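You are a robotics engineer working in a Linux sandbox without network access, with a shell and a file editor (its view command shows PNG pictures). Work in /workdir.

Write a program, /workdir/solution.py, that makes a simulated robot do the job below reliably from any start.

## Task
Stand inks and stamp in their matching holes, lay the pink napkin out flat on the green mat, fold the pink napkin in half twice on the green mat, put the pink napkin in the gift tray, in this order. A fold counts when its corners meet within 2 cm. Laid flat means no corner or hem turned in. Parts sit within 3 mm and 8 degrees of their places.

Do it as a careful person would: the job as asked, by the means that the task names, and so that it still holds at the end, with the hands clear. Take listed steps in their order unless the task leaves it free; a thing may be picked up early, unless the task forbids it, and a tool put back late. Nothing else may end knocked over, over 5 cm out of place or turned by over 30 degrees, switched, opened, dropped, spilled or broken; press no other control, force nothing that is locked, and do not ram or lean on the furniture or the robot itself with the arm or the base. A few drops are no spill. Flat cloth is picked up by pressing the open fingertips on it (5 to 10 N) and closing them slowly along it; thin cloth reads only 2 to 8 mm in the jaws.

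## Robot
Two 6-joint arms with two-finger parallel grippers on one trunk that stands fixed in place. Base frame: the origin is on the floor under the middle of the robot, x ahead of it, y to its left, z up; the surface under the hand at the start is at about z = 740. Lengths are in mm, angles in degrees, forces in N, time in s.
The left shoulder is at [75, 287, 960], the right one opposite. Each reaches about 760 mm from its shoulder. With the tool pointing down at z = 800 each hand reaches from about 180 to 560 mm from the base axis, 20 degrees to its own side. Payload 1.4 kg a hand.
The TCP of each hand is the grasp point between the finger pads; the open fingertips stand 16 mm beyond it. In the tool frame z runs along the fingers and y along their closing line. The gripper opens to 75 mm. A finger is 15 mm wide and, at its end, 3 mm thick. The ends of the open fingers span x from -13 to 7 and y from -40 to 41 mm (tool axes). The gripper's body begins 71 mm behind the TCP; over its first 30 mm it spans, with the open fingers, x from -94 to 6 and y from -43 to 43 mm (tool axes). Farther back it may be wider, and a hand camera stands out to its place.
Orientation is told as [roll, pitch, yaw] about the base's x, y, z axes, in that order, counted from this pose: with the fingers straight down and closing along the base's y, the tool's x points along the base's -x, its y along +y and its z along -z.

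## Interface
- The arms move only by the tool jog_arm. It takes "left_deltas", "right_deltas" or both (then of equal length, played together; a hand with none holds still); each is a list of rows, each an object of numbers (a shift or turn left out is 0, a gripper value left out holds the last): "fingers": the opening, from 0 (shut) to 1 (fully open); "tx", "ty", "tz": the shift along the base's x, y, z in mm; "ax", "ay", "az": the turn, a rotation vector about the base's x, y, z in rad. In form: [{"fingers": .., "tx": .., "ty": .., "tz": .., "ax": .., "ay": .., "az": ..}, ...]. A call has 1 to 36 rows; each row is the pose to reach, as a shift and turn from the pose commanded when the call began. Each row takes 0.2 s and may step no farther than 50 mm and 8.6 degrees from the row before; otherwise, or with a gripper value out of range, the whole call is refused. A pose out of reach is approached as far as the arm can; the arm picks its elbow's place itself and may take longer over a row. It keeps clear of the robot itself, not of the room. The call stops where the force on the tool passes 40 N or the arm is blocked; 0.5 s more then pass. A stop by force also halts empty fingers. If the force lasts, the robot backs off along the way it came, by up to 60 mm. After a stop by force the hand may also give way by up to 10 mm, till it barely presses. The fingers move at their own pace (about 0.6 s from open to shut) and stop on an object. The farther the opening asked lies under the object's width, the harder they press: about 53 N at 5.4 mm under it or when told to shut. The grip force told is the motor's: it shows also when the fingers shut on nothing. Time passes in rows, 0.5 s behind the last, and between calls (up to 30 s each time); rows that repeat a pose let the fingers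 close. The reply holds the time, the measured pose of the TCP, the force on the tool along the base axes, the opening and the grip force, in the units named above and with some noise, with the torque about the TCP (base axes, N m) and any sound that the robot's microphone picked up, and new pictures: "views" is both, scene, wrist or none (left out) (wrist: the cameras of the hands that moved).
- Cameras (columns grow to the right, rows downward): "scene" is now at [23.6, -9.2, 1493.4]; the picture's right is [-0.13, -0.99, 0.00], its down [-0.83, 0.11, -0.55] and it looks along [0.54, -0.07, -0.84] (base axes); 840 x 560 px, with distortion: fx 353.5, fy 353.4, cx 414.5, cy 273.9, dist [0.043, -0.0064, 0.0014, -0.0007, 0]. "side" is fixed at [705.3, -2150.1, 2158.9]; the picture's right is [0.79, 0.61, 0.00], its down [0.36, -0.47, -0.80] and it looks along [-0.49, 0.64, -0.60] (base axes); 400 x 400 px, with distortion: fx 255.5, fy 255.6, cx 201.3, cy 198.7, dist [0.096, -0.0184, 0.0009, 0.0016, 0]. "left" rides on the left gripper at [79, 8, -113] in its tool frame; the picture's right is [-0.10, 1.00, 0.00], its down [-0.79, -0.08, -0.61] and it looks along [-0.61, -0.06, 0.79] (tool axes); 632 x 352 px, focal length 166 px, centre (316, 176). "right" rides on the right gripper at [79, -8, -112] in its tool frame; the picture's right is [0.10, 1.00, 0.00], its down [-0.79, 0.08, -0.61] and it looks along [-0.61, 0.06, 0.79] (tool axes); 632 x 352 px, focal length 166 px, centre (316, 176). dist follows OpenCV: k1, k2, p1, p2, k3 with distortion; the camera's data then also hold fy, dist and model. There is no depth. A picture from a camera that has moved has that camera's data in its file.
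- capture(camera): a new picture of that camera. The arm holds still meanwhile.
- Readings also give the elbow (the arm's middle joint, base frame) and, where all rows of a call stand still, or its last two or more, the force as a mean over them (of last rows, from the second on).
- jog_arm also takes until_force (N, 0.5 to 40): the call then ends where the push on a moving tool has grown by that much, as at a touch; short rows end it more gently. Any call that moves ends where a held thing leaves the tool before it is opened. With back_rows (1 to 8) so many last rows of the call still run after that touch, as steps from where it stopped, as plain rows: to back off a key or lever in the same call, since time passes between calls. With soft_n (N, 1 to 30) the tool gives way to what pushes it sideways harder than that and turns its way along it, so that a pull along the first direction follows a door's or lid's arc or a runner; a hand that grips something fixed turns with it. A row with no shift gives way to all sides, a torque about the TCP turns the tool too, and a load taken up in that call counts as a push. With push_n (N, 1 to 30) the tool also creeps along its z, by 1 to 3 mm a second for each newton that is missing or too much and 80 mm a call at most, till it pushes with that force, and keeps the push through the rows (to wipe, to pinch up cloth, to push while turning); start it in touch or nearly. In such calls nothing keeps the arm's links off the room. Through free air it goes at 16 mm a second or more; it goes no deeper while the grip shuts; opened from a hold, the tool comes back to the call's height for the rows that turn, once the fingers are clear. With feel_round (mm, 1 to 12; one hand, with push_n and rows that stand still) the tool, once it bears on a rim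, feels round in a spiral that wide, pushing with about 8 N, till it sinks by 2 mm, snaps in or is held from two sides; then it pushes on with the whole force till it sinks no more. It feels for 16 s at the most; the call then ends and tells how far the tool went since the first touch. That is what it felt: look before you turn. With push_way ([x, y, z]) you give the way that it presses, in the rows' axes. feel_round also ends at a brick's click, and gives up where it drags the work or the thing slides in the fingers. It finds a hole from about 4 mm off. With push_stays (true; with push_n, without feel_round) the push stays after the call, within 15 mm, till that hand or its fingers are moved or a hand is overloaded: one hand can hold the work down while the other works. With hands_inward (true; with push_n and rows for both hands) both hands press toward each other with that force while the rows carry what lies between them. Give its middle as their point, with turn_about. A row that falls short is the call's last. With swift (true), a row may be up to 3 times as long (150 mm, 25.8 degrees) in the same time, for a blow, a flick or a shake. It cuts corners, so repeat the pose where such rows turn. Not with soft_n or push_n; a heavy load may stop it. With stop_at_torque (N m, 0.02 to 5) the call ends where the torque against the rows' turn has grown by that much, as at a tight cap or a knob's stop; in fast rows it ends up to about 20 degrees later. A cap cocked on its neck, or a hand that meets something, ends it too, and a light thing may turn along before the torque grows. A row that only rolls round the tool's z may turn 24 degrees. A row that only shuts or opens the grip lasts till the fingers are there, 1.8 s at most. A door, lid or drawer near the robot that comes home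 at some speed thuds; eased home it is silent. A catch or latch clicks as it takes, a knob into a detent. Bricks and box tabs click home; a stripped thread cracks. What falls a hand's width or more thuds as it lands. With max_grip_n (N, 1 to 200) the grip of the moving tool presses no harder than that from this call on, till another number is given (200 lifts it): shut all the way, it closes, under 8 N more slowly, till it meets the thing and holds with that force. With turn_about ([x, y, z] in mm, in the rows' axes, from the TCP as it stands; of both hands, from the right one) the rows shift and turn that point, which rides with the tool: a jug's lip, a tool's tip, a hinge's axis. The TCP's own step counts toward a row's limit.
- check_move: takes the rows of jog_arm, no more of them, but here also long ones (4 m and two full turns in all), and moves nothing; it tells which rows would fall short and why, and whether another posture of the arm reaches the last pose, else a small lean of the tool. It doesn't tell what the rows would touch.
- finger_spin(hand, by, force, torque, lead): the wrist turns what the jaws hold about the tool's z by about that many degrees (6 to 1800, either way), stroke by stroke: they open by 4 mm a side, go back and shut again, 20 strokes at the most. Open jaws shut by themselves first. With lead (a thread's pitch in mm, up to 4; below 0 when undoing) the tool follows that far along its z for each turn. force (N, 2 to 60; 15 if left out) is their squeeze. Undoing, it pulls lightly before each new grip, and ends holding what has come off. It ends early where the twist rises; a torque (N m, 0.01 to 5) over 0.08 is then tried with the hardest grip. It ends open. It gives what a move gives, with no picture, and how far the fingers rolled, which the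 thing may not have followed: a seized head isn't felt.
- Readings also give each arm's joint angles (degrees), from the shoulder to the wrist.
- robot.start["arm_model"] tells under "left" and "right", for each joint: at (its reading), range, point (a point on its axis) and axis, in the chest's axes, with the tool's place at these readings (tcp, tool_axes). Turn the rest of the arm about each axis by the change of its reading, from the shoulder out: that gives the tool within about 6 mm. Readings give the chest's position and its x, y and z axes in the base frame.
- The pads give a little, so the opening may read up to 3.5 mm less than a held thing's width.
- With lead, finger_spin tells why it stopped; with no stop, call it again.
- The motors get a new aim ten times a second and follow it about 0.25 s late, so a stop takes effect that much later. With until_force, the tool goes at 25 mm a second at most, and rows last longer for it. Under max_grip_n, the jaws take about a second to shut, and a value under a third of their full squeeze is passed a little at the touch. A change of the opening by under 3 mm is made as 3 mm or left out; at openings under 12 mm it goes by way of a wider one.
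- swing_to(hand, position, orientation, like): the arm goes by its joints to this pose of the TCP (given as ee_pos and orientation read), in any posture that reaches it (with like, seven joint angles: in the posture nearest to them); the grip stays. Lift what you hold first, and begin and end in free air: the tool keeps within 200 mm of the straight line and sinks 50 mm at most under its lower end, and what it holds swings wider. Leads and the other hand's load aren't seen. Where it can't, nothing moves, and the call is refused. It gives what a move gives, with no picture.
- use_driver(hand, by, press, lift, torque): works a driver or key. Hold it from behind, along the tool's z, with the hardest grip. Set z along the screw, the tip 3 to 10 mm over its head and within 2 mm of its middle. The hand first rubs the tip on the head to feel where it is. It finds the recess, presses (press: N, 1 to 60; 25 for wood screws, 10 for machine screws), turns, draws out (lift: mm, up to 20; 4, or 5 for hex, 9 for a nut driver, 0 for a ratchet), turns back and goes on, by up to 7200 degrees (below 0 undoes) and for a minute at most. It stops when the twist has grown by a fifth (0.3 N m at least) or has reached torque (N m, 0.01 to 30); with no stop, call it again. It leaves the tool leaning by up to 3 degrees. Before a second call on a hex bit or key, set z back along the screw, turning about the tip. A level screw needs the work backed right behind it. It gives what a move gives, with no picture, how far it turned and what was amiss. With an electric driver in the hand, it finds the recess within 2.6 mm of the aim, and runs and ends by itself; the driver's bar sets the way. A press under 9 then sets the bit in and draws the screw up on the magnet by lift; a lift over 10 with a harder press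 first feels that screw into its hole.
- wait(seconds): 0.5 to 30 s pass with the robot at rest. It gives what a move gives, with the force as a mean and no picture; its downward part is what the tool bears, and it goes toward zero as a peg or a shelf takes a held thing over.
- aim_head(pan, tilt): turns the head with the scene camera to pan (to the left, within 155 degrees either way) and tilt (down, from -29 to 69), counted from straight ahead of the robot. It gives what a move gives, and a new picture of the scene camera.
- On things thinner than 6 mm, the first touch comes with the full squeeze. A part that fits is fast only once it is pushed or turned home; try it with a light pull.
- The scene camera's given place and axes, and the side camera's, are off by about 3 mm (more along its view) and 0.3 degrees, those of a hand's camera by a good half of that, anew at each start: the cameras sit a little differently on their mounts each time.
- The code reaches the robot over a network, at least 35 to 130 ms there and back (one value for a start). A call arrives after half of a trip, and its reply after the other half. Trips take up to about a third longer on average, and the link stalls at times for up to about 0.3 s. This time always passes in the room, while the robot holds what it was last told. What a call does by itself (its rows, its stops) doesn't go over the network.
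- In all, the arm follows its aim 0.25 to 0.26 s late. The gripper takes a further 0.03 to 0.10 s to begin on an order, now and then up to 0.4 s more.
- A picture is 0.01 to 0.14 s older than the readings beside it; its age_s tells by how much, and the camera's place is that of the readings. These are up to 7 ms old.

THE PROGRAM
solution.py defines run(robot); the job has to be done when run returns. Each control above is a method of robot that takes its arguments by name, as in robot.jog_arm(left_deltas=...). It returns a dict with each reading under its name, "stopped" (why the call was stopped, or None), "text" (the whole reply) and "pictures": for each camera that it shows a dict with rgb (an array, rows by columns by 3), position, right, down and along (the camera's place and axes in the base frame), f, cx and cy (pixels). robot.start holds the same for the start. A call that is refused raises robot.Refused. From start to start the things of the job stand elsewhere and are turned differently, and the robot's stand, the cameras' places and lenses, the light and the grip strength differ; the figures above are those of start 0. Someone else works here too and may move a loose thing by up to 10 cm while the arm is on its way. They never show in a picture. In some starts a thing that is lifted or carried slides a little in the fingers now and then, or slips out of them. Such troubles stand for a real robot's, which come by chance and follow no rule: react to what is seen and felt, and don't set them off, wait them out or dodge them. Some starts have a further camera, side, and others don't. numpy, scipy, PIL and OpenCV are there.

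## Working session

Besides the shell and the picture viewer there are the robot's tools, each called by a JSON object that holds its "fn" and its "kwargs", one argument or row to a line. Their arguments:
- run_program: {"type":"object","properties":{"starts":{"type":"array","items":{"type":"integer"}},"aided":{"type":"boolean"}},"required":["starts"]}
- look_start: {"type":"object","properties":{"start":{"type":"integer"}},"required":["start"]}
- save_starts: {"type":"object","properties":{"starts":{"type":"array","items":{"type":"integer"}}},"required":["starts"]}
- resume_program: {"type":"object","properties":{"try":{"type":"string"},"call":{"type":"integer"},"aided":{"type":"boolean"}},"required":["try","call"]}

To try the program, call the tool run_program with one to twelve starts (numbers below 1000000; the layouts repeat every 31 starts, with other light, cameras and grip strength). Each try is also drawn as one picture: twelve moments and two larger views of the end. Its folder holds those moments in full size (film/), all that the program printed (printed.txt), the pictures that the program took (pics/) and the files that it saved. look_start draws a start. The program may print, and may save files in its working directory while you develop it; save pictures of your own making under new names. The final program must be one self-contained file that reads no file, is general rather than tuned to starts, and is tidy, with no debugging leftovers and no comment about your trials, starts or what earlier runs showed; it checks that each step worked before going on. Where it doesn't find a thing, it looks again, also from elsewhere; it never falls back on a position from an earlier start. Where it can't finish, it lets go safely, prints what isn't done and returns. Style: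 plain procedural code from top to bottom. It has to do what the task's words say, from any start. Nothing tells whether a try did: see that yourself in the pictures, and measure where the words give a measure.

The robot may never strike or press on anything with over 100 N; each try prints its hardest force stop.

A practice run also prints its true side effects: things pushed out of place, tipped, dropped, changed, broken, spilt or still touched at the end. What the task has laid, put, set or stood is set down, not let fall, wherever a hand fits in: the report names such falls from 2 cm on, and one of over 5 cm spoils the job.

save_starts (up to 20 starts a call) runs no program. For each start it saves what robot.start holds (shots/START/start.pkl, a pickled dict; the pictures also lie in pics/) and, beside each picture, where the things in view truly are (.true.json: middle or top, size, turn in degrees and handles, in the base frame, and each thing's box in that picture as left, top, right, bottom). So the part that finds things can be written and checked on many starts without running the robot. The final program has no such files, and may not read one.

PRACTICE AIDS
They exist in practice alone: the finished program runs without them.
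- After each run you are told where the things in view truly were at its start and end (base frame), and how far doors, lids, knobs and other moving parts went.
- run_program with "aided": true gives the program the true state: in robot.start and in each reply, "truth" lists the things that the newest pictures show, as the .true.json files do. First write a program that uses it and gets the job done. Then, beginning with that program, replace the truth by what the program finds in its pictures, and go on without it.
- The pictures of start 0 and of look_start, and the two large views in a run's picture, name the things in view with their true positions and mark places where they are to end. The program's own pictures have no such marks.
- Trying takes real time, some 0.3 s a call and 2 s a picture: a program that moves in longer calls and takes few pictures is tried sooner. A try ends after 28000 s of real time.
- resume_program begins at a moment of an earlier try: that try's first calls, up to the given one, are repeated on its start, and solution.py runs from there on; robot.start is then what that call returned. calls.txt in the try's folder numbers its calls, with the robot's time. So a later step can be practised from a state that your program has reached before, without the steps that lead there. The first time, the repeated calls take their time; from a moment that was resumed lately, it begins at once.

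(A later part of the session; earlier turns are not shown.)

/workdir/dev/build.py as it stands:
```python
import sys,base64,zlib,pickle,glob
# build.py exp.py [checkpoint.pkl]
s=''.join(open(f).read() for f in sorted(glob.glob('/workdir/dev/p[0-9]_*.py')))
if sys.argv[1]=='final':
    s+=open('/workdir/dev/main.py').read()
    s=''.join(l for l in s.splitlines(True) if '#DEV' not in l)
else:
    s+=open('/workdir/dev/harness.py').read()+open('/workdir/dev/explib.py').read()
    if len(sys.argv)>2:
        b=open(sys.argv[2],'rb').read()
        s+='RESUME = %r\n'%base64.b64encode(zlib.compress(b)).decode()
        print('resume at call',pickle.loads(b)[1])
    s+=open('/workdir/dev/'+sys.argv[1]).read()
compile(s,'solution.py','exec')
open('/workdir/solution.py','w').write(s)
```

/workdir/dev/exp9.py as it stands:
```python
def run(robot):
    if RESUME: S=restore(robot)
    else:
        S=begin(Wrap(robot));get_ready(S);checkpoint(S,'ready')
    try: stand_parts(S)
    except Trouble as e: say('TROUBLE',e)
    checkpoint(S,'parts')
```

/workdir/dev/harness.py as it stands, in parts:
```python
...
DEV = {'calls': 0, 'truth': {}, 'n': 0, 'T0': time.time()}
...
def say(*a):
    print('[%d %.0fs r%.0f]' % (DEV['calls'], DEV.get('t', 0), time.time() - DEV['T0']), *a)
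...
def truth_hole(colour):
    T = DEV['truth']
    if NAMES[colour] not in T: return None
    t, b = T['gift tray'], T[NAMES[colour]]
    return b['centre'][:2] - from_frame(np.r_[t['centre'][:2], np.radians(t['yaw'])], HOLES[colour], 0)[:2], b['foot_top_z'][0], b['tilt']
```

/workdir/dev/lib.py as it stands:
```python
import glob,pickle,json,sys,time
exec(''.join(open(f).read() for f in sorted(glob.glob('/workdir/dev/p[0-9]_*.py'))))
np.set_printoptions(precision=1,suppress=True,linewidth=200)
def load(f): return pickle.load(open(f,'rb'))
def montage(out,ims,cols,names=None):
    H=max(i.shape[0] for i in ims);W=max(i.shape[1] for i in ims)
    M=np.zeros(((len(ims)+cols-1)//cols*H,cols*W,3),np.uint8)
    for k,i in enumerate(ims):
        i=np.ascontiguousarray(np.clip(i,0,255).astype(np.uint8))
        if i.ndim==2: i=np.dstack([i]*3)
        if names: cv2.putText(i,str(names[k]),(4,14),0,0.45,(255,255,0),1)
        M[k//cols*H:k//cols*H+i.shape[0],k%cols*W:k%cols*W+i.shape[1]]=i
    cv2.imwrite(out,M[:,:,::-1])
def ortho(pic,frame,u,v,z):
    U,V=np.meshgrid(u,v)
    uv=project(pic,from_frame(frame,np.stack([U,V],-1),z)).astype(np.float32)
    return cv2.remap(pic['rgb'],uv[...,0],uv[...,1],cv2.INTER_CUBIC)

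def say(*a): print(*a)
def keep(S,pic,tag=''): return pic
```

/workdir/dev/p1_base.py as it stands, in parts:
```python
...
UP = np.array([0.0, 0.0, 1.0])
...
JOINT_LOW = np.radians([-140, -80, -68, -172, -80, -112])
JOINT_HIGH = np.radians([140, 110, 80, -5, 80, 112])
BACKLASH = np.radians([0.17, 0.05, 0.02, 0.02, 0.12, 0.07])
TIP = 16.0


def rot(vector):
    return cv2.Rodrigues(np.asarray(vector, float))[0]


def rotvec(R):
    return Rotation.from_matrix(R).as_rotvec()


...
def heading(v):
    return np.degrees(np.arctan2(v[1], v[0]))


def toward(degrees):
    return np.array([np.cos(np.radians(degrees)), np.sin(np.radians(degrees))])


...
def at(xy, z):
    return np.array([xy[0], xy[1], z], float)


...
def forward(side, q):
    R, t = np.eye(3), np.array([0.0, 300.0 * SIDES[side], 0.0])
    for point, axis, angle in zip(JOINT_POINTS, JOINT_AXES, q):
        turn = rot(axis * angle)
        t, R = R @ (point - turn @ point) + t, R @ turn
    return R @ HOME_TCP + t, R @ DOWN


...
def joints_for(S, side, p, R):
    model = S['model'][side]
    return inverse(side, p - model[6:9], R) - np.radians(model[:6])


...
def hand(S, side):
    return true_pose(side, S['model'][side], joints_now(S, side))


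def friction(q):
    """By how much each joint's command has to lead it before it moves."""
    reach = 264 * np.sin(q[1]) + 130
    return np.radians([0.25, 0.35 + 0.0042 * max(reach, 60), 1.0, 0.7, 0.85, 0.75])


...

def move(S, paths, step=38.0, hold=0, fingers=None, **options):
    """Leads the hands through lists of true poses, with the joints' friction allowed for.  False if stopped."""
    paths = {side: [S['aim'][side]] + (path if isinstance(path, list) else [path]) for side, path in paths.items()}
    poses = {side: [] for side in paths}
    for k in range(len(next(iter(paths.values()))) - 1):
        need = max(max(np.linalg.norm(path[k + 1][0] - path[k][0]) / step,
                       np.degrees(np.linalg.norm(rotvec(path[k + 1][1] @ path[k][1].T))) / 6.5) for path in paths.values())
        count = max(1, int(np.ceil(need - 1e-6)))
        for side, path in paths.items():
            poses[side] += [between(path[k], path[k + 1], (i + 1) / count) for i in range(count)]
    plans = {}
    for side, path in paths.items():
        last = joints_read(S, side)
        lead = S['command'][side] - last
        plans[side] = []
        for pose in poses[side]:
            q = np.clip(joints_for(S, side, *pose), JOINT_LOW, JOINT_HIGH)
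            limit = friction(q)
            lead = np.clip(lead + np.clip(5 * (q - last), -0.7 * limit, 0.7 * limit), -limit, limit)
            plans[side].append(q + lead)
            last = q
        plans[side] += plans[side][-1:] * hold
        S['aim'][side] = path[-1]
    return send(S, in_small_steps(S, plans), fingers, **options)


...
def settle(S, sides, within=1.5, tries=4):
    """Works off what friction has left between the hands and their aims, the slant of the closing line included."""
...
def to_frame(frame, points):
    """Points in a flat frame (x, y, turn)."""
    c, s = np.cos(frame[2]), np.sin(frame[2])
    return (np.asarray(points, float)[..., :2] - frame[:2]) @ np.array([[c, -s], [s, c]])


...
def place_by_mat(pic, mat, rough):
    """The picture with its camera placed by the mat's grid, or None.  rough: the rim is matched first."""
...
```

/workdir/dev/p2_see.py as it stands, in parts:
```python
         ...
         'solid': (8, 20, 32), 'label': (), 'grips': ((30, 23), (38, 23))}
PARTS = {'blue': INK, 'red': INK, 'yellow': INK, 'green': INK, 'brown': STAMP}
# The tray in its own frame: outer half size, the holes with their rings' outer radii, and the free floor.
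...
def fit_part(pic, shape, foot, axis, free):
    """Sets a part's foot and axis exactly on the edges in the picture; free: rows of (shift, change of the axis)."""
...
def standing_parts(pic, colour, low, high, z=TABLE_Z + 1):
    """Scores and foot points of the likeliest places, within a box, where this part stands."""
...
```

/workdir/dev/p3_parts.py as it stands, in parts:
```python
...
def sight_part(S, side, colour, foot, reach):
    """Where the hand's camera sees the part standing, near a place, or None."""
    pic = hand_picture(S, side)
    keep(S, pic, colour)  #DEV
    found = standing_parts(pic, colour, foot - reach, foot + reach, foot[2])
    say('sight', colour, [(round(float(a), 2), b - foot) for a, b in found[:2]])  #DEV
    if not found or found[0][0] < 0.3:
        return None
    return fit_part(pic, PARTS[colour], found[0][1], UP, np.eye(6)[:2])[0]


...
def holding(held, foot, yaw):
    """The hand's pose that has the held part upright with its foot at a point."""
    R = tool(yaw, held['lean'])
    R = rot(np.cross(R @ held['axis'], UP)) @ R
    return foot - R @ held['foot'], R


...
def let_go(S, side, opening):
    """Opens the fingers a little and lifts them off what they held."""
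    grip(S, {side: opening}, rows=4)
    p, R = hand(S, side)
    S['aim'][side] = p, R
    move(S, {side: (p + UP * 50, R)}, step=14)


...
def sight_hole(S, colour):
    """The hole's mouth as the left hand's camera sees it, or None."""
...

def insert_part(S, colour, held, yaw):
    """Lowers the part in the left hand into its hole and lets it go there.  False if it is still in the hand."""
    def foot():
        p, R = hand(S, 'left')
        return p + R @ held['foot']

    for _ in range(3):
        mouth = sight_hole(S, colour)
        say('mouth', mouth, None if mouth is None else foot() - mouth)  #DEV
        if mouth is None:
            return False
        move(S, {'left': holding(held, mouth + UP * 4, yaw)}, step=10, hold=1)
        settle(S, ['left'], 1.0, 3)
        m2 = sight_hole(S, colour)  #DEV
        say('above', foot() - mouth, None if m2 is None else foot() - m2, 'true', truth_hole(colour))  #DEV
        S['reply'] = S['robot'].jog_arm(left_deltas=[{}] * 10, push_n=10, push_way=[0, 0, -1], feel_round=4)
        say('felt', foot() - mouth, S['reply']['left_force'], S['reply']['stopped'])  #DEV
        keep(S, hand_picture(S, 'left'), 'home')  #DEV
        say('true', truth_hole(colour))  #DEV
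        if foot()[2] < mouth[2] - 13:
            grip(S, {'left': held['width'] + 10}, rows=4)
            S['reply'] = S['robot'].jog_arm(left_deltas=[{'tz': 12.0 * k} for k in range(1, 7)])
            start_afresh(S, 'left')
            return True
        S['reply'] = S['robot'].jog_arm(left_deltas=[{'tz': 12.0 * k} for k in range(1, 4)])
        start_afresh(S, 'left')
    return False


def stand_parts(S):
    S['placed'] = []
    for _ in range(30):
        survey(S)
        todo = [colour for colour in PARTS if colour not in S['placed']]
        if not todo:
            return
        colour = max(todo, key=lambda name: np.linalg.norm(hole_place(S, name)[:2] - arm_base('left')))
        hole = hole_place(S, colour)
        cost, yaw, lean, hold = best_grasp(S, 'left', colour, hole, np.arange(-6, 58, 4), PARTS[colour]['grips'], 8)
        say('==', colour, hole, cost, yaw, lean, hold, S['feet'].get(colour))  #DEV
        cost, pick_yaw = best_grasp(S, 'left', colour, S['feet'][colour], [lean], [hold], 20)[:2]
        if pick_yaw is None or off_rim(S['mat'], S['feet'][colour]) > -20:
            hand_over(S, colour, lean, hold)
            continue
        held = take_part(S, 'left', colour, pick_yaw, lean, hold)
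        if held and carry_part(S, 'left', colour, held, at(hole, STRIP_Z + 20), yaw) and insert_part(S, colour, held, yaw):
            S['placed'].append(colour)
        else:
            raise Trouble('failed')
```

View /workdir/pics/a.png

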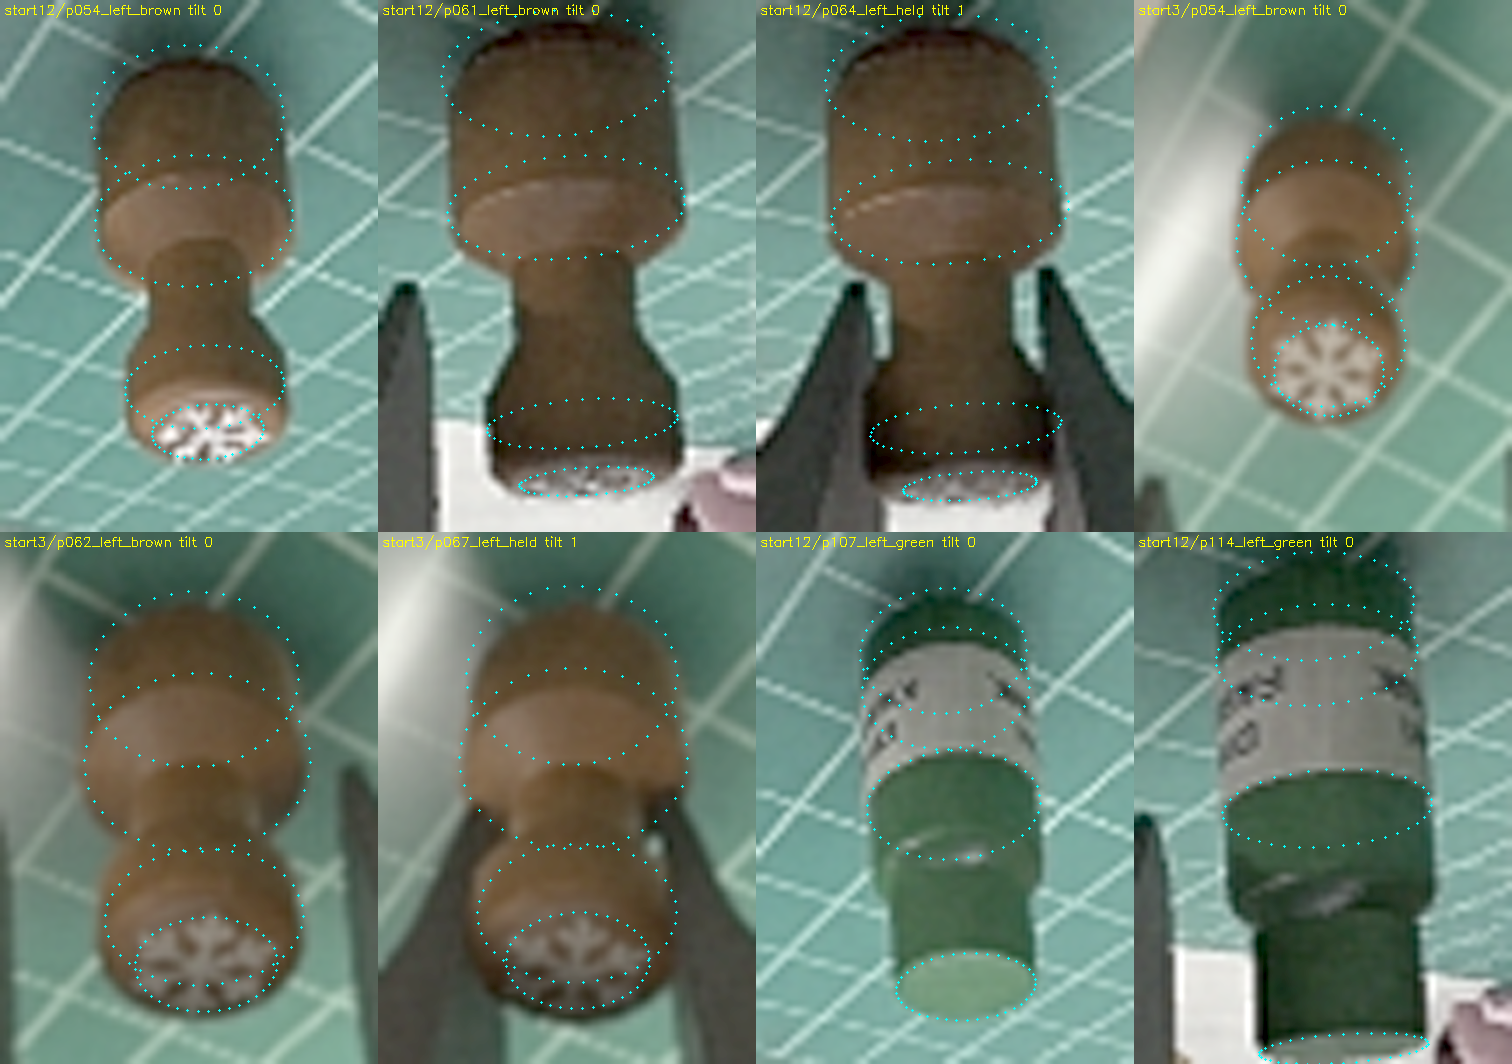

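```bash
cd /workdir && python3 - <<'EOF'
s=open('dev/p2_see.py').read()
a=s.index("INK = {");b=s.index("PARTS = {")
s=s[:a]+'''INK = {'radius': 13, 'sides': [(13, 5), (13, 31), (13, 34), (13, 37), (10, 50), (10, 53), (10, 56)],
       'ends': [(10, 58, 1), (13, 1.5, -1)], 'arcs': [(13, 9.4, -1), (13, 28.2, -1), (10, 58, -1)],
       'solid': (33, 42, 50), 'label': (15, 22), 'grips': ((28, 26), (44, 20))}
STAMP = {'radius': 15, 'sides': [(15, 6), (15, 11), (15, 16), (15, 21), (7.7, 33), (12, 47), (12, 50)],
         'ends': [(11, 53, 1), (15, 3, -1)], 'arcs': [(15, 22, -1)],
         'solid': (10, 20, 32), 'label': (), 'grips': ((32, 23), (40, 23))}
'''+s[b:]
open('dev/p2_see.py','w').write(s)
EOF
cat > dev/t12.py <<'EOF'
exec(open('/workdir/dev/lib.py').read())
for f in sorted(glob.glob('runs/01[34]_start*/p*left_brown.pkl')+glob.glob('runs/01[34]_start*/p*left_held.pkl')+glob.glob('runs/014_start12/p*left_green.pkl')):
    c='green' if 'start12' in f and int(f.split('/p')[1][:3])>100 else 'brown'
    pic,T,H,W,mat=load(f);p,R=H['left'];t=T['snowflake stamp' if c=='brown' else 'green ink bottle']
    pic=place_by_mat(pic,mat,False)
    if not pic: continue
    foot=at(t['centre'][:2]+mat[:2]-T['green mat_top']['top'][:2],742)
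    F=standing_parts(pic,c,foot-20,foot+20,742)[0];g=fit_part(pic,PARTS[c],F[1],UP,np.eye(6)[:2])
    fr=np.r_[foot[:2],np.radians(heading(foot-pic['position']))]
    print(f[5:],c,t['tilt'],'%.2f'%F[0],to_frame(fr,F[1]),to_frame(fr,g[0]),'%.2f'%g[2])
L=load('runs/015_start3/hyst.pkl')
def jac(side,q):
    p,R=forward(side,q);J=[]
    for k in range(6):
        p2,R2=forward(side,q+np.eye(6)[k]*1e-5);J.append(np.r_[(p2-p)/1000,rotvec(R2@R.T)]/1e-5)
    return np.array(J).T
np.set_printoptions(precision=2)
n=len(L)//2
for part in (L[:n],L[n:]):
    lead=np.array([l[0]-l[1] for l in part]);tau=np.array([jac('left',l[2]).T@np.r_[l[3],l[4]] for l in part])
    print('kp',np.array([np.polyfit(lead[:,k],tau[:,k],1) for k in range(6)]).T)
    for l in part[::2]: print(np.degrees(l[0][1]).round(2),np.degrees(l[1]),np.degrees(l[0]-l[1]))
EOF
python3 dev/t12.py
```

```text
013_start3/p052_left_brown.pkl brown 0 0.40 [ 2.9 -0.2] [0.3 0.3] 0.72
013_start3/p058_left_brown.pkl brown 0 0.38 [ 3.1 -0.6] [0.3 0.1] 0.64
013_start3/p064_left_held.pkl brown 2 0.40 [ 4.1 -0.9] [ 1.2 -0.4] 0.65
014_start12/p054_left_brown.pkl brown 0 0.37 [0.  1.8] [-0.3  0.1] 0.76
014_start12/p061_left_brown.pkl brown 0 0.38 [0.5 1.4] [0.9 0.2] 0.81
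014_start12/p064_left_held.pkl brown 1 0.33 [1.2 0.5] [ 1.5 -0.7] 0.74
014_start12/p107_left_green.pkl green 0 0.68 [ 0.6 -0. ] [0.1 0.1] 0.87
014_start12/p114_left_green.pkl green 0 0.60 [0.1 0.2] [0.3 0.1] 0.99
014_start12/p117_left_held.pkl green 0 0.47 [ 0.2 -0.4] [-0.1 -0.8] 0.89
014_start3/p054_left_brown.pkl brown 0 0.45 [ 3.2 -1.1] [ 0.2 -0.7] 0.71
014_start3/p062_left_brown.pkl brown 0 0.39 [ 2.3 -1.6] [-0.1 -0.7] 0.65
014_start3/p067_left_held.pkl brown 1 0.44 [ 4.7 -0.2] [ 0.9 -0.1] 0.66
kp [[ -66.95   30.16 -158.01  157.86  -18.52   -3.76]
 [   0.07    0.37   -0.07    0.23    0.01   -0.01]]
0.0 [ 0.1  -0.18  0.21 -0.12  0.1   0.  ] [-0.1   0.18 -0.21  0.12 -0.1  -0.  ]
0.5 [ 0.24 -0.01  0.    0.21  0.19 -0.03] [ 0.01  0.51 -0.5   0.14  0.16  0.38]
1.0 [ 0.35 -0.   -0.13  0.33  0.21  0.05] [ 0.15  1.   -0.87  0.37  0.49  0.65]
1.5 [ 0.39  0.4  -0.8   0.8   0.33  0.21] [ 0.36  1.1  -0.7   0.25  0.72  0.84]
2.0 [ 0.52  0.69 -0.92  0.82  0.61  0.67] [ 0.48  1.31 -1.08  0.58  0.79  0.73]
2.5 [ 0.76  1.27 -1.53  1.25  0.61  0.73] [ 0.49  1.23 -0.97  0.5   1.14  1.02]
3.0 [ 0.97  1.68 -1.8   1.43  1.39  1.21] [ 0.53  1.32 -1.2   0.67  0.71  0.89]
2.5 [ 0.97  1.72 -1.9   1.59  1.28  1.22] [ 0.28  0.78 -0.6   0.16  0.47  0.53]
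2.0 [ 0.88  1.72 -1.98  1.66  1.3   1.3 ] [ 0.12  0.28 -0.02 -0.26  0.1   0.1 ]
1.5 [ 0.84  1.62 -1.86  1.55  1.19  1.25] [-0.09 -0.12  0.36 -0.5  -0.14 -0.2 ]
1.0 [ 0.59  1.58 -1.64  1.26  1.19  1.2 ] [-0.09 -0.58  0.64 -0.56 -0.49 -0.5 ]
0.5 [ 0.58  1.59 -1.24  0.84  1.09  1.21] [-0.33 -1.09  0.74 -0.49 -0.74 -0.86]
0.0 [ 0.54  1.54 -1.03  0.88  0.57  0.56] [-0.54 -1.54  1.03 -0.88 -0.57 -0.56]
-0.5 [ 0.32  1.4  -0.41  0.5   0.37  0.57] [-0.57 -1.9   0.91 -0.85 -0.72 -0.92]
-1.0 [0.03 0.96 0.12 0.02 0.1  0.17] [-0.53 -1.96  0.88 -0.72 -0.8  -0.87]
-1.5 [-0.3   0.4   0.77 -0.36 -0.06 -0.19] [-0.45 -1.9   0.73 -0.69 -0.99 -0.86]
-2.0 [-0.74 -0.3   1.21 -0.8  -0.61 -0.55] [-0.26 -1.7   0.79 -0.6  -0.79 -0.85]
-2.5 [-0.79 -0.41  1.36 -0.92 -0.9  -0.99] [-0.46 -2.09  1.14 -0.83 -0.85 -0.76]
-3.0 [-1.09 -1.2   2.19 -1.54 -1.24 -1.19] [-0.41 -1.8   0.81 -0.56 -0.86 -0.91]
-2.5 [-1.1  -1.23  2.25 -1.58 -1.24 -1.18] [-0.15 -1.27  0.25 -0.17 -0.51 -0.57]
-2.0 [-1.01 -1.21  2.3  -1.64 -1.23 -1.16] [ 0.01 -0.79 -0.3   0.24 -0.17 -0.24]
-1.5 [-0.85 -1.24  2.32 -1.63 -1.13 -1.13] [ 0.1  -0.26 -0.82  0.58  0.08  0.08]
-1.0 [-0.75 -1.19  2.23 -1.6  -1.13 -1.13] [ 0.25  0.19 -1.23  0.9   0.43  0.43]
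-0.5 [-0.7  -1.11  1.45 -0.81 -1.1  -0.99] [ 0.45  0.61 -0.95  0.46  0.75  0.64]
0.0 [-0.63 -1.11  1.47 -0.82 -0.79 -0.95] [ 0.63  1.11 -1.47  0.82  0.79  0.95]
0.5 [-0.33 -0.85  0.74 -0.38 -0.35 -0.27] [ 0.58  1.35 -1.24  0.73  0.7   0.62]
1.0 [ 0.03 -0.16 -0.07  0.22 -0.19  0.07] [ 0.47  1.16 -0.93  0.48  0.89  0.63]
kp [[ -77.71   14.61 -161.37  157.23  -19.92   -3.27]
 [  -0.03    0.35   -0.39    0.13   -0.02    0.  ]]
0.0 [-0.1  -0.1   0.08 -0.07  0.1  -0.  ] [ 0.1   0.1  -0.08  0.07 -0.1   0.  ]
0.5 [ 0.   -0.08  0.13 -0.15  0.2  -0.  ] [ 0.25  0.58 -0.63  0.5   0.15  0.35]
1.0 [ 0.14 -0.05  0.05  0.2   0.17 -0.03] [ 0.36  1.05 -1.05  0.5   0.53  0.73]
1.5 [ 0.12 -0.02 -0.29  0.3   0.7   0.38] [ 0.63  1.52 -1.21  0.75  0.35  0.67]
2.0 [ 0.52  0.61 -0.98  0.77  0.65  0.46] [ 0.48  1.39 -1.02  0.63  0.75  0.94]
2.5 [ 0.7   1.14 -1.82  1.46  1.09  1.04] [ 0.55  1.36 -0.68  0.29  0.66  0.71]
3.0 [ 0.92  1.25 -1.95  1.58  1.29  1.18] [ 0.58  1.75 -1.05  0.52  0.81  0.92]
2.5 [ 0.92  1.26 -1.95  1.58  1.35  1.26] [ 0.33  1.24 -0.55  0.17  0.4   0.49]
2.0 [ 0.84  1.26 -1.96  1.58  1.34  1.25] [ 0.16  0.74 -0.04 -0.18  0.06  0.15]
1.5 [ 0.74  1.18 -1.45  1.35  1.17  1.17] [ 0.01  0.32 -0.05 -0.3  -0.12 -0.12]
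1.0 [ 0.64  1.18 -1.42  1.32  1.18  1.17] [-0.14 -0.18  0.42 -0.62 -0.48 -0.47]
0.5 [ 0.59  1.11 -1.4   1.37  1.02  0.98] [-0.34 -0.61  0.9  -1.02 -0.67 -0.63]
0.0 [ 0.52  1.13 -0.84  0.79  0.58  0.79] [-0.52 -1.13  0.84 -0.79 -0.58 -0.79]
-0.5 [ 0.2   1.03  0.27 -0.02  0.6   0.57] [-0.45 -1.53  0.23 -0.33 -0.95 -0.92]
-1.0 [-0.04  0.94  0.46 -0.11  0.02  0.2 ] [-0.46 -1.94  0.54 -0.59 -0.72 -0.9 ]
-1.5 [-0.23  0.4   1.18 -0.67 -0.1  -0.36] [-0.52 -1.9   0.32 -0.38 -0.95 -0.69]
-2.0 [-0.43  0.18  1.4  -1.05 -0.55 -0.68] [-0.57 -2.18  0.6  -0.35 -0.85 -0.72]
-2.5 [-0.71 -0.09  1.55 -1.13 -1.02 -0.77] [-0.54 -2.41  0.95 -0.62 -0.73 -0.98]
-3.0 [-1.03 -0.53  1.7  -1.01 -1.08 -1.23] [-0.47 -2.47  1.3  -1.09 -1.02 -0.87]
-2.5 [-0.99 -0.64  2.07 -1.26 -1.33 -1.42] [-0.26 -1.86  0.43 -0.49 -0.42 -0.33]
-2.0 [-0.9  -0.64  2.09 -1.29 -1.27 -1.33] [-0.1  -1.36 -0.09 -0.11 -0.13 -0.07]
-1.5 [-0.74 -0.6   2.04 -1.28 -1.14 -1.29] [-0.01 -0.9  -0.54  0.23  0.09  0.24]
-1.0 [-0.68 -0.61  1.96 -1.19 -1.12 -1.27] [ 0.18 -0.39 -0.96  0.49  0.42  0.57]
-0.5 [-0.66 -0.6   1.94 -1.19 -1.   -1.13] [ 0.41  0.1  -1.44  0.84  0.65  0.78]
0.0 [-0.41 -0.54  1.05 -0.58 -0.86 -0.69] [ 0.41  0.54 -1.05  0.58  0.86  0.69]
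0.5 [-0.1  -0.54  0.48 -0.13 -0.73 -0.54] [ 0.35  1.04 -0.98  0.48  1.08  0.89]
1.0 [-0.04 -0.53  0.11  0.13 -0.06 -0.21] [ 0.54  1.53 -1.11  0.57  0.76  0.91]
```

```bash
cd /workdir && python3 - <<'EOF'
s=open('dev/p3_parts.py').read()
a=s.index("def insert_part");b=s.index("def stand_parts")
s=s[:a]+'''def insert_part(S, colour, held, yaw):
    """Dips the tilted part's near edge into the hole, draws it against the wall, rights it and pushes it home."""
    radius = PARTS[colour]['radius']
    ahead, left = at(toward(yaw), 0), at(toward(yaw + 90), 0)

    def tilted(mouth, off, z, tilt):
        p, R = holding(held, mouth, yaw)
        edge, turn = mouth - radius * ahead, rot(-np.radians(tilt) * left)
        return edge + turn @ (p - edge) + off * ahead + z * UP, turn @ R

    def foot():
        p, R = hand(S, 'left')
        return p + R @ held['foot']

    for _ in range(3):
        mouth = sight_hole(S, colour)
        if mouth is None:
            return False
        move(S, {'left': tilted(mouth, 5, 6, 14)}, step=10, hold=1)
        settle(S, ['left'], 2, 2)
        mouth = sight_hole(S, colour)
        if mouth is None:
            return False
        move(S, {'left': tilted(mouth, 5, 4, 14)}, hold=1)
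        settle(S, ['left'], 1.5, 3)
        fr = np.r_[mouth[:2], np.radians(yaw)]  #DEV
        say('above', to_frame(fr, foot()), (foot() - mouth)[2].round(1), 'true', truth_hole(colour))  #DEV
        for row in ((3, -3, 14), (-4, -7, 14), (-4, -12, 6), (-2, -19, 0), (-3, -27, 0)):  #DEV
            move(S, {'left': tilted(mouth, *row)}, step=4, hold=1, views='wrist')  #DEV
            say(row, to_frame(fr, foot()), (foot() - mouth)[2].round(1), S['reply']['left_force'], truth_hole(colour))  #DEV
        if foot()[2] < mouth[2] - 13:
            let_go(S, 'left', held['width'] + 10)
            return True
        move(S, {'left': holding(held, mouth + UP * 15, yaw)}, step=8, hold=1)
    return False


'''+s[b:]
s=s.replace("found[0][0] < 0.3:","found[0][0] < 0.25:")
open('dev/p3_parts.py','w').write(s)
EOF
python3 dev/build.py exp9.py
```

```text
(no output)
```

{"fn": "run_program", "kwargs": {
  "starts": [3,12],
  "aided": true
}}

```text
start 3: the program ran to its end; ended at 154 s after 109 calls; force stops 0; side effects: kit brown is still touched; picture: runs/016_start3/film.png
truly, at the start (base frame, mm): gift tray middle [474.0, 189.0, 755.0], turned -77.0 degrees; blue ink bottle middle [432.0, -309.0, 769.0], turned -1.0 degrees; red ink bottle middle [343.0, -348.0, 769.0], turned -65.0 degrees; yellow ink bottle middle [521.0, -435.0, 769.0], turned 25.0 degrees; green ink bottle middle [272.0, -208.0, 769.0], turned -44.0 degrees; snowflake stamp middle [342.0, -461.0, 767.0], turned -3.0 degrees; pink napkin middle [615.0, -313.0, 757.0], its own corners [[602.0, -212.0, 744.0], [616.0, -328.0, 746.0], [668.0, -441.0, 741.0], [701.0, -274.0, 741.0]], 25% lying open; green mat top [475.0, -50.0, 742.0], turned -90.0 degrees; gift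 tray top [504.0, 196.0, 746.0], turned -77.0 degrees; green album page middle [396.0, -565.0, 755.0], turned -87.0 degrees; purple album page middle [482.0, -565.0, 755.0], turned -88.0 degrees
truly, at the end (base frame, mm): gift tray middle [470.0, 192.0, 755.0], turned -79.0 degrees; blue ink bottle middle [432.0, -309.0, 769.0], turned -1.0 degrees; red ink bottle middle [343.0, -348.0, 769.0], turned -65.0 degrees; yellow ink bottle middle [521.0, -435.0, 769.0], turned 25.0 degrees; green ink bottle middle [272.0, -208.0, 769.0], turned -44.0 degrees; snowflake stamp middle [382.0, 94.0, 805.0], turned 92.0 degrees; pink napkin middle [615.0, -313.0, 757.0], its own corners [[602.0, -212.0, 744.0], [616.0, -328.0, 746.0], [668.0, -441.0, 741.0], [701.0, -274.0, 741.0]], 25% lying open; green mat top [475.0, -50.0, 742.0], turned -90.0 degrees; gift tray top [501.0, 198.0, 746.0], turned -79.0 degrees; green album page middle [396.0, -565.0, 755.0], turned -87.0 degrees
r51] sight brown [(0.58, array([-0.7, -3.8,  0. ])), (0.21, array([-14.9,   4.2,   0. ]))]
[38 64s r57] sight brown [(0.55, array([1. , 0.6, 0. ])), (0.18, array([-15.9,   3.9,   0. ]))]
[42 68s r61] gripped 22.0 [-0.5  0.2  0.6]
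[43 69s r62] held False err (array([ 0.3, -4.7]), 0) [ 6.3 -0.3 32.1]
[43 69s r62] carry at 820
[46 77s r71] set down [-3.6 -4.2  7.1]
[50 83s r77] == brown [390.7  90.5 745. ] 2.4 -32.35186848897939 10.0 (32, 23) [324.6 -34.2 741. ]
[52 88s r81] sight brown [(0.44, array([ 0.1, -7. ,  0. ])), (0.18, array([-8.8,  7.3,  0. ]))]
[60 96s r88] sight brown [(0.45, array([ 1.7, -2.6,  0. ])), (0.1, array([ 17.1, -19. ,   0. ]))]
[65 102s r94] gripped 20.9 [ 0.  -1.   0.6]
[66 102s r95] held True err (array([-0.2, -0.1]), 2) [ 9.5 -0.8 28.5]
[66 102s r95] carry at 758
[77 114s r108] above [ 5.3 -0.7] 9.5 true (array([-1. ,  2.2]), 770.0, 14)
[78 116s r110] (3, -3, 14) [3.9 0.2] 1.2 [0.3, -0.4, 4.0] (array([-2. ,  3.2]), 762.0, 14)
[79 117s r112] (-4, -7, 14) [-0.   0.2] -2.4 [7.2, -4.4, -1.4] (array([-5. ,  5.2]), 758.0, 15)
[80 118s r114] (-4, -12, 6) [ 1.5 -0.6] -4.5 [-8.2, 4.1, 4.5] (array([-0. ,  2.2]), 760.0, 8)
[81 120s r116] (-2, -19, 0) [ 1.5 -0. ] -4.3 [-8.8, 5.1, 9.3] (array([3. , 0.2]), 763.0, 2)
[82 121s r118] (-3, -27, 0) [ 1.8 -0.3] -5.2 [1.9, -0.5, 17.8] (array([2. , 0.2]), 762.0, 2)
[88 128s r125] above [5.1 0.5] 8.1 true (array([-2. ,  2.2]), 768.0, 15)
[89 129s r127] (3, -3, 14) [2.3 1.1] -0.6 [0.2, 0.0, 4.2] (array([-4. ,  4.2]), 760.0, 15)
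[90 131s r128] (-4, -7, 14) [-4.3 -0.3] -4.3 [6.8, -3.3, -3.3] (array([-5.3,  4.7]), 756.0, 15)
[91 132s r130] (-4, -12, 6) [4.5 0.3] -2.6 [-6.9, 4.1, 5.7] (array([ 4.7, -2.3]), 761.0, 9)
[92 133s r132] (-2, -19, 0) [ 4.  -0.8] -3.5 [-8.4, 5.5, 9.0] (array([ 7.7, -4.3]), 763.0, 3)
[93 135s r135] (-3, -27, 0) [ 4.6 -0.2] -4.7 [2.2, -1.0, 18.2] (array([ 7.7, -4.3]), 763.0, 3)
[103 146s r149] above [ 5.5 -0.3] 8.3 true (array([-1.3,  1.7]), 769.0, 15)
[104 147s r151] (3, -3, 14) [-1.  -1.1] -1.0 [-0.2, -0.8, 3.2] (array([-6.3,  4.7]), 760.0, 14)
[105 148s r153] (-4, -7, 14) [-0.8 -0.5] -4.7 [6.8, -5.0, -2.1] (array([-5.3,  3.7]), 756.0, 15)
[106 149s r156] (-4, -12, 6) [ 2.1 -1.3] -3.4 [-7.5, 4.9, 4.7] (array([ 3.4, -0.9]), 761.0, 8)
[107 151s r159] (-2, -19, 0) [ 2.1 -1.1] -3.8 [-7.6, 4.9, 8.6] (array([ 5.4, -2.9]), 763.0, 2)
[108 152s r161] (-3, -27, 0) [ 2.4 -0.9] -5.0 [0.5, -0.1, 17.1] (array([ 5.4, -2.9]), 763.0, 2)
[109 154s r164] TROUBLE failed
[109 154s r164] checkpoint parts

start 12: the program ran to its end; ended at 141 s after 94 calls; force stops 0; side effects: kit brown is still touched; picture: runs/016_start12/film.png
truly, at the start (base frame, mm): gift tray middle [527.0, 440.0, 753.0], turned 86.0 degrees; blue ink bottle middle [292.0, -225.0, 769.0], turned 163.0 degrees; red ink bottle middle [413.0, -246.0, 769.0], turned 160.0 degrees; yellow ink bottle middle [461.0, -322.0, 769.0], turned -49.0 degrees; green ink bottle middle [351.0, -220.0, 769.0], turned -1.0 degrees; snowflake stamp middle [395.0, -333.0, 767.0], turned 3.0 degrees; pink napkin middle [587.0, -209.0, 758.0], its own corners [[543.0, -123.0, 744.0], [531.0, -212.0, 741.0], [647.0, -341.0, 741.0], [688.0, -144.0, 741.0]], 31% lying open; green mat top [475.0, 50.0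, 742.0], turned -90.0 degrees; gift tray top [496.0, 443.0, 744.0], turned 86.0 degrees; green album page middle [396.0, -465.0, 755.0], turned -87.0 degrees; purple album page middle [482.0, -465.0, 755.0], turned -88.0 degrees
truly, at the end (base frame, mm): gift tray middle [541.0, 447.0, 753.0], turned 86.0 degrees; blue ink bottle middle [292.0, -225.0, 769.0], turned 163.0 degrees; red ink bottle middle [413.0, -246.0, 769.0], turned 160.0 degrees; yellow ink bottle middle [461.0, -322.0, 769.0], turned -49.0 degrees; green ink bottle middle [351.0, -220.0, 769.0], turned -1.0 degrees; snowflake stamp middle [652.0, 516.0, 803.0], turned 126.0 degrees; pink napkin middle [587.0, -209.0, 758.0], its own corners [[543.0, -123.0, 744.0], [531.0, -212.0, 741.0], [647.0, -341.0, 741.0], [688.0, -144.0, 741.0]], 31% lying open; green mat top [475.0, 50.0, 742.0], turned -90.0 degrees; gift tray top [510.0, 449.0, 744.0], turned 86.0 degrees; green album page middle [396.0, -465.0, 755.0], turned -87.0 degrees; purple album page middle [482.0, -465.0, 755.0], turned -88.0 degrees
[28 53s r46] checkpoint ready
[29 53s r48] == brown [637.2 514.8 745. ] 7.2 20.41003666059999 38.0 (32, 23) [ 399.6 -333.7  741. ]
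[29 53s r48] hand over brown [327.1   0.5 742. ] -5.6656568899864705 12.0 (32, 23)
[31 57s r52] sight brown [(0.72, array([0.4, 0. , 0. ])), (0.21, array([-17.2,   0.4,   0. ]))]
[38 64s r57] sight brown [(0.63, array([-0.4,  0.4,  0. ])), (0.15, array([-17. ,  -2.3,   0. ]))]
[43 70s r61] gripped 22.1 [-1.9  0.4 -0.7]
[44 71s r63] held False err (array([ 2.8, -1.6]), 0) [ 3.4 -0.4 31.3]
[44 71s r63] carry at 820
[47 78s r69] set down [-2.4 -3.2  6.8]
[51 85s r76] == brown [638.3 514.7 745. ] 7.2 20.369989211908653 38.0 (32, 23) [325.6  -7.4 741. ]
[53 90s r80] sight brown [(0.39, array([ 3.4, -5. ,  0. ])), (0.28, array([ 12.3, -19.6,   0. ]))]
[59 96s r85] sight brown [(0.37, array([ 2.4, -0. ,  0. ])), (0.28, array([ 12.1, -16. ,   0. ]))]
[61 98s r88] gripped 21.0 [ 0.4 -1.  -0.4]
[62 99s r90] held True err (array([ 1.2, -2. ]), 0) [18.3  0.4 21.7]
[62 99s r90] carry at 758
[73 115s r111] above [ 2.3 -0.2] 3.9 true (array([-6.5, -2.7]), 760.0, 13)
[74 116s r113] (3, -3, 14) [ 1. -1.] 0.6 [5.7, 2.2, 1.1] (array([-7.5, -2.7]), 757.0, 14)
[75 117s r116] (-4, -7, 14) [-3.9  0.1] -4.6 [11.7, 3.4, -5.0] (array([-4.3, -2.6]), 752.0, 14)
[76 118s r118] (-4, -12, 6) [2.4 1.6] 0.2 [-11.2, -3.5, 1.9] (array([3.7, 0.4]), 759.0, 8)
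[77 120s r121] (-2, -19, 0) [15.6  0.5] -0.5 [-14.2, -4.5, 3.2] (array([5.3, 3.3]), 760.0, 4)
[78 121s r124] (-3, -27, 0) [15.7  0.1] -1.3 [2.6, 1.0, 7.6] (array([5.3, 2.3]), 760.0, 4)
[87 131s r137] above [6.2 1.4] 8.5 true (array([-1.7, -0.7]), 765.0, 14)
[88 132s r138] (3, -3, 14) [0.7 1.4] 0.6 [8.4, 2.9, -0.8] (array([-6.7, -2.7]), 757.0, 14)
[89 134s r141] (-4, -7, 14) [-5.5  1.2] -6.9 [12.8, 4.0, -4.1] (array([-4.5, -2.7]), 749.0, 14)
[90 135s r144] (-4, -12, 6) [2.6 2.8] 0.5 [-11.8, -4.6, 1.3] (array([6.5, 1.3]), 759.0, 8)
[91 136s r146] (-2, -19, 0) [15.7  1.5] -0.6 [-15.9, -5.6, 3.7] (array([7.3, 2.3]), 760.0, 4)
[92 138s r149] (-3, -27, 0) [15.2  1. ] -1.0 [-0.5, -0.7, 7.5] (array([7.3, 2.3]), 760.0, 4)
[94 140s r154] TROUBLE failed
[94 140s r154] checkpoint parts
```

```bash
cd /workdir && python3 - <<'EOF'
s=open('dev/p1_base.py').read()
s=s.replace("def move(S, paths, step=38.0, hold=0,","def move(S, paths, step=38.0, turn=6.5, hold=0,").replace("path[k][1].T))) / 6.5)","path[k][1].T))) / turn)")
s=s.replace('''        plans[side] = []
        for pose in poses[side]:
            q = np.clip(joints_for(S, side, *pose), JOINT_LOW, JOINT_HIGH)
            limit = friction(q)
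            lead = np.clip(lead + np.clip(5 * (q - last), -0.7 * limit, 0.7 * limit), -limit, limit)
            plans[side].append(q + lead)
''','''        plans[side] = []
        angles = [np.clip(joints_for(S, side, *pose), JOINT_LOW, JOINT_HIGH) for pose in poses[side]]
        for q, after in zip(angles, angles[1:] + angles[-1:]):
            limit = friction(q)
            lead = np.clip(lead + np.clip(5 * (q - last), -0.7 * limit, 0.7 * limit), -limit, limit)
            plans[side].append(q + lead + JOINT_LAG * (after - q))
''')
s=s.replace("TIP = 16.0\n","JOINT_LAG = np.array([0, 0, 0, 0.45, 0.45, 0.45])\nTIP = 16.0\n")
open('dev/p1_base.py','w').write(s)
s=open('dev/p3_parts.py').read()
s=s.replace("for row in ((3, -3, 14), (-4, -7, 14), (-4, -12, 6), (-2, -19, 0), (-3, -27, 0)):","for row in ((3, -3, 12), (-5, -9, 12), (-6, -14, 8), (-6, -19, 4), (-6, -23, 1), (-6, -27, 0)):")
s=s.replace("tilted(mouth, *row)}, step=4, hold=1","tilted(mouth, *row)}, step=4, turn=0.8, hold=1")
s=s.replace("5, 6, 14)}, step=10,","5, 8, 12)}, step=10, turn=4,").replace("5, 4, 14)","5, 4, 12)")
open('dev/p3_parts.py','w').write(s)
EOF
python3 dev/build.py exp9.py
```

```text
(no output)
```

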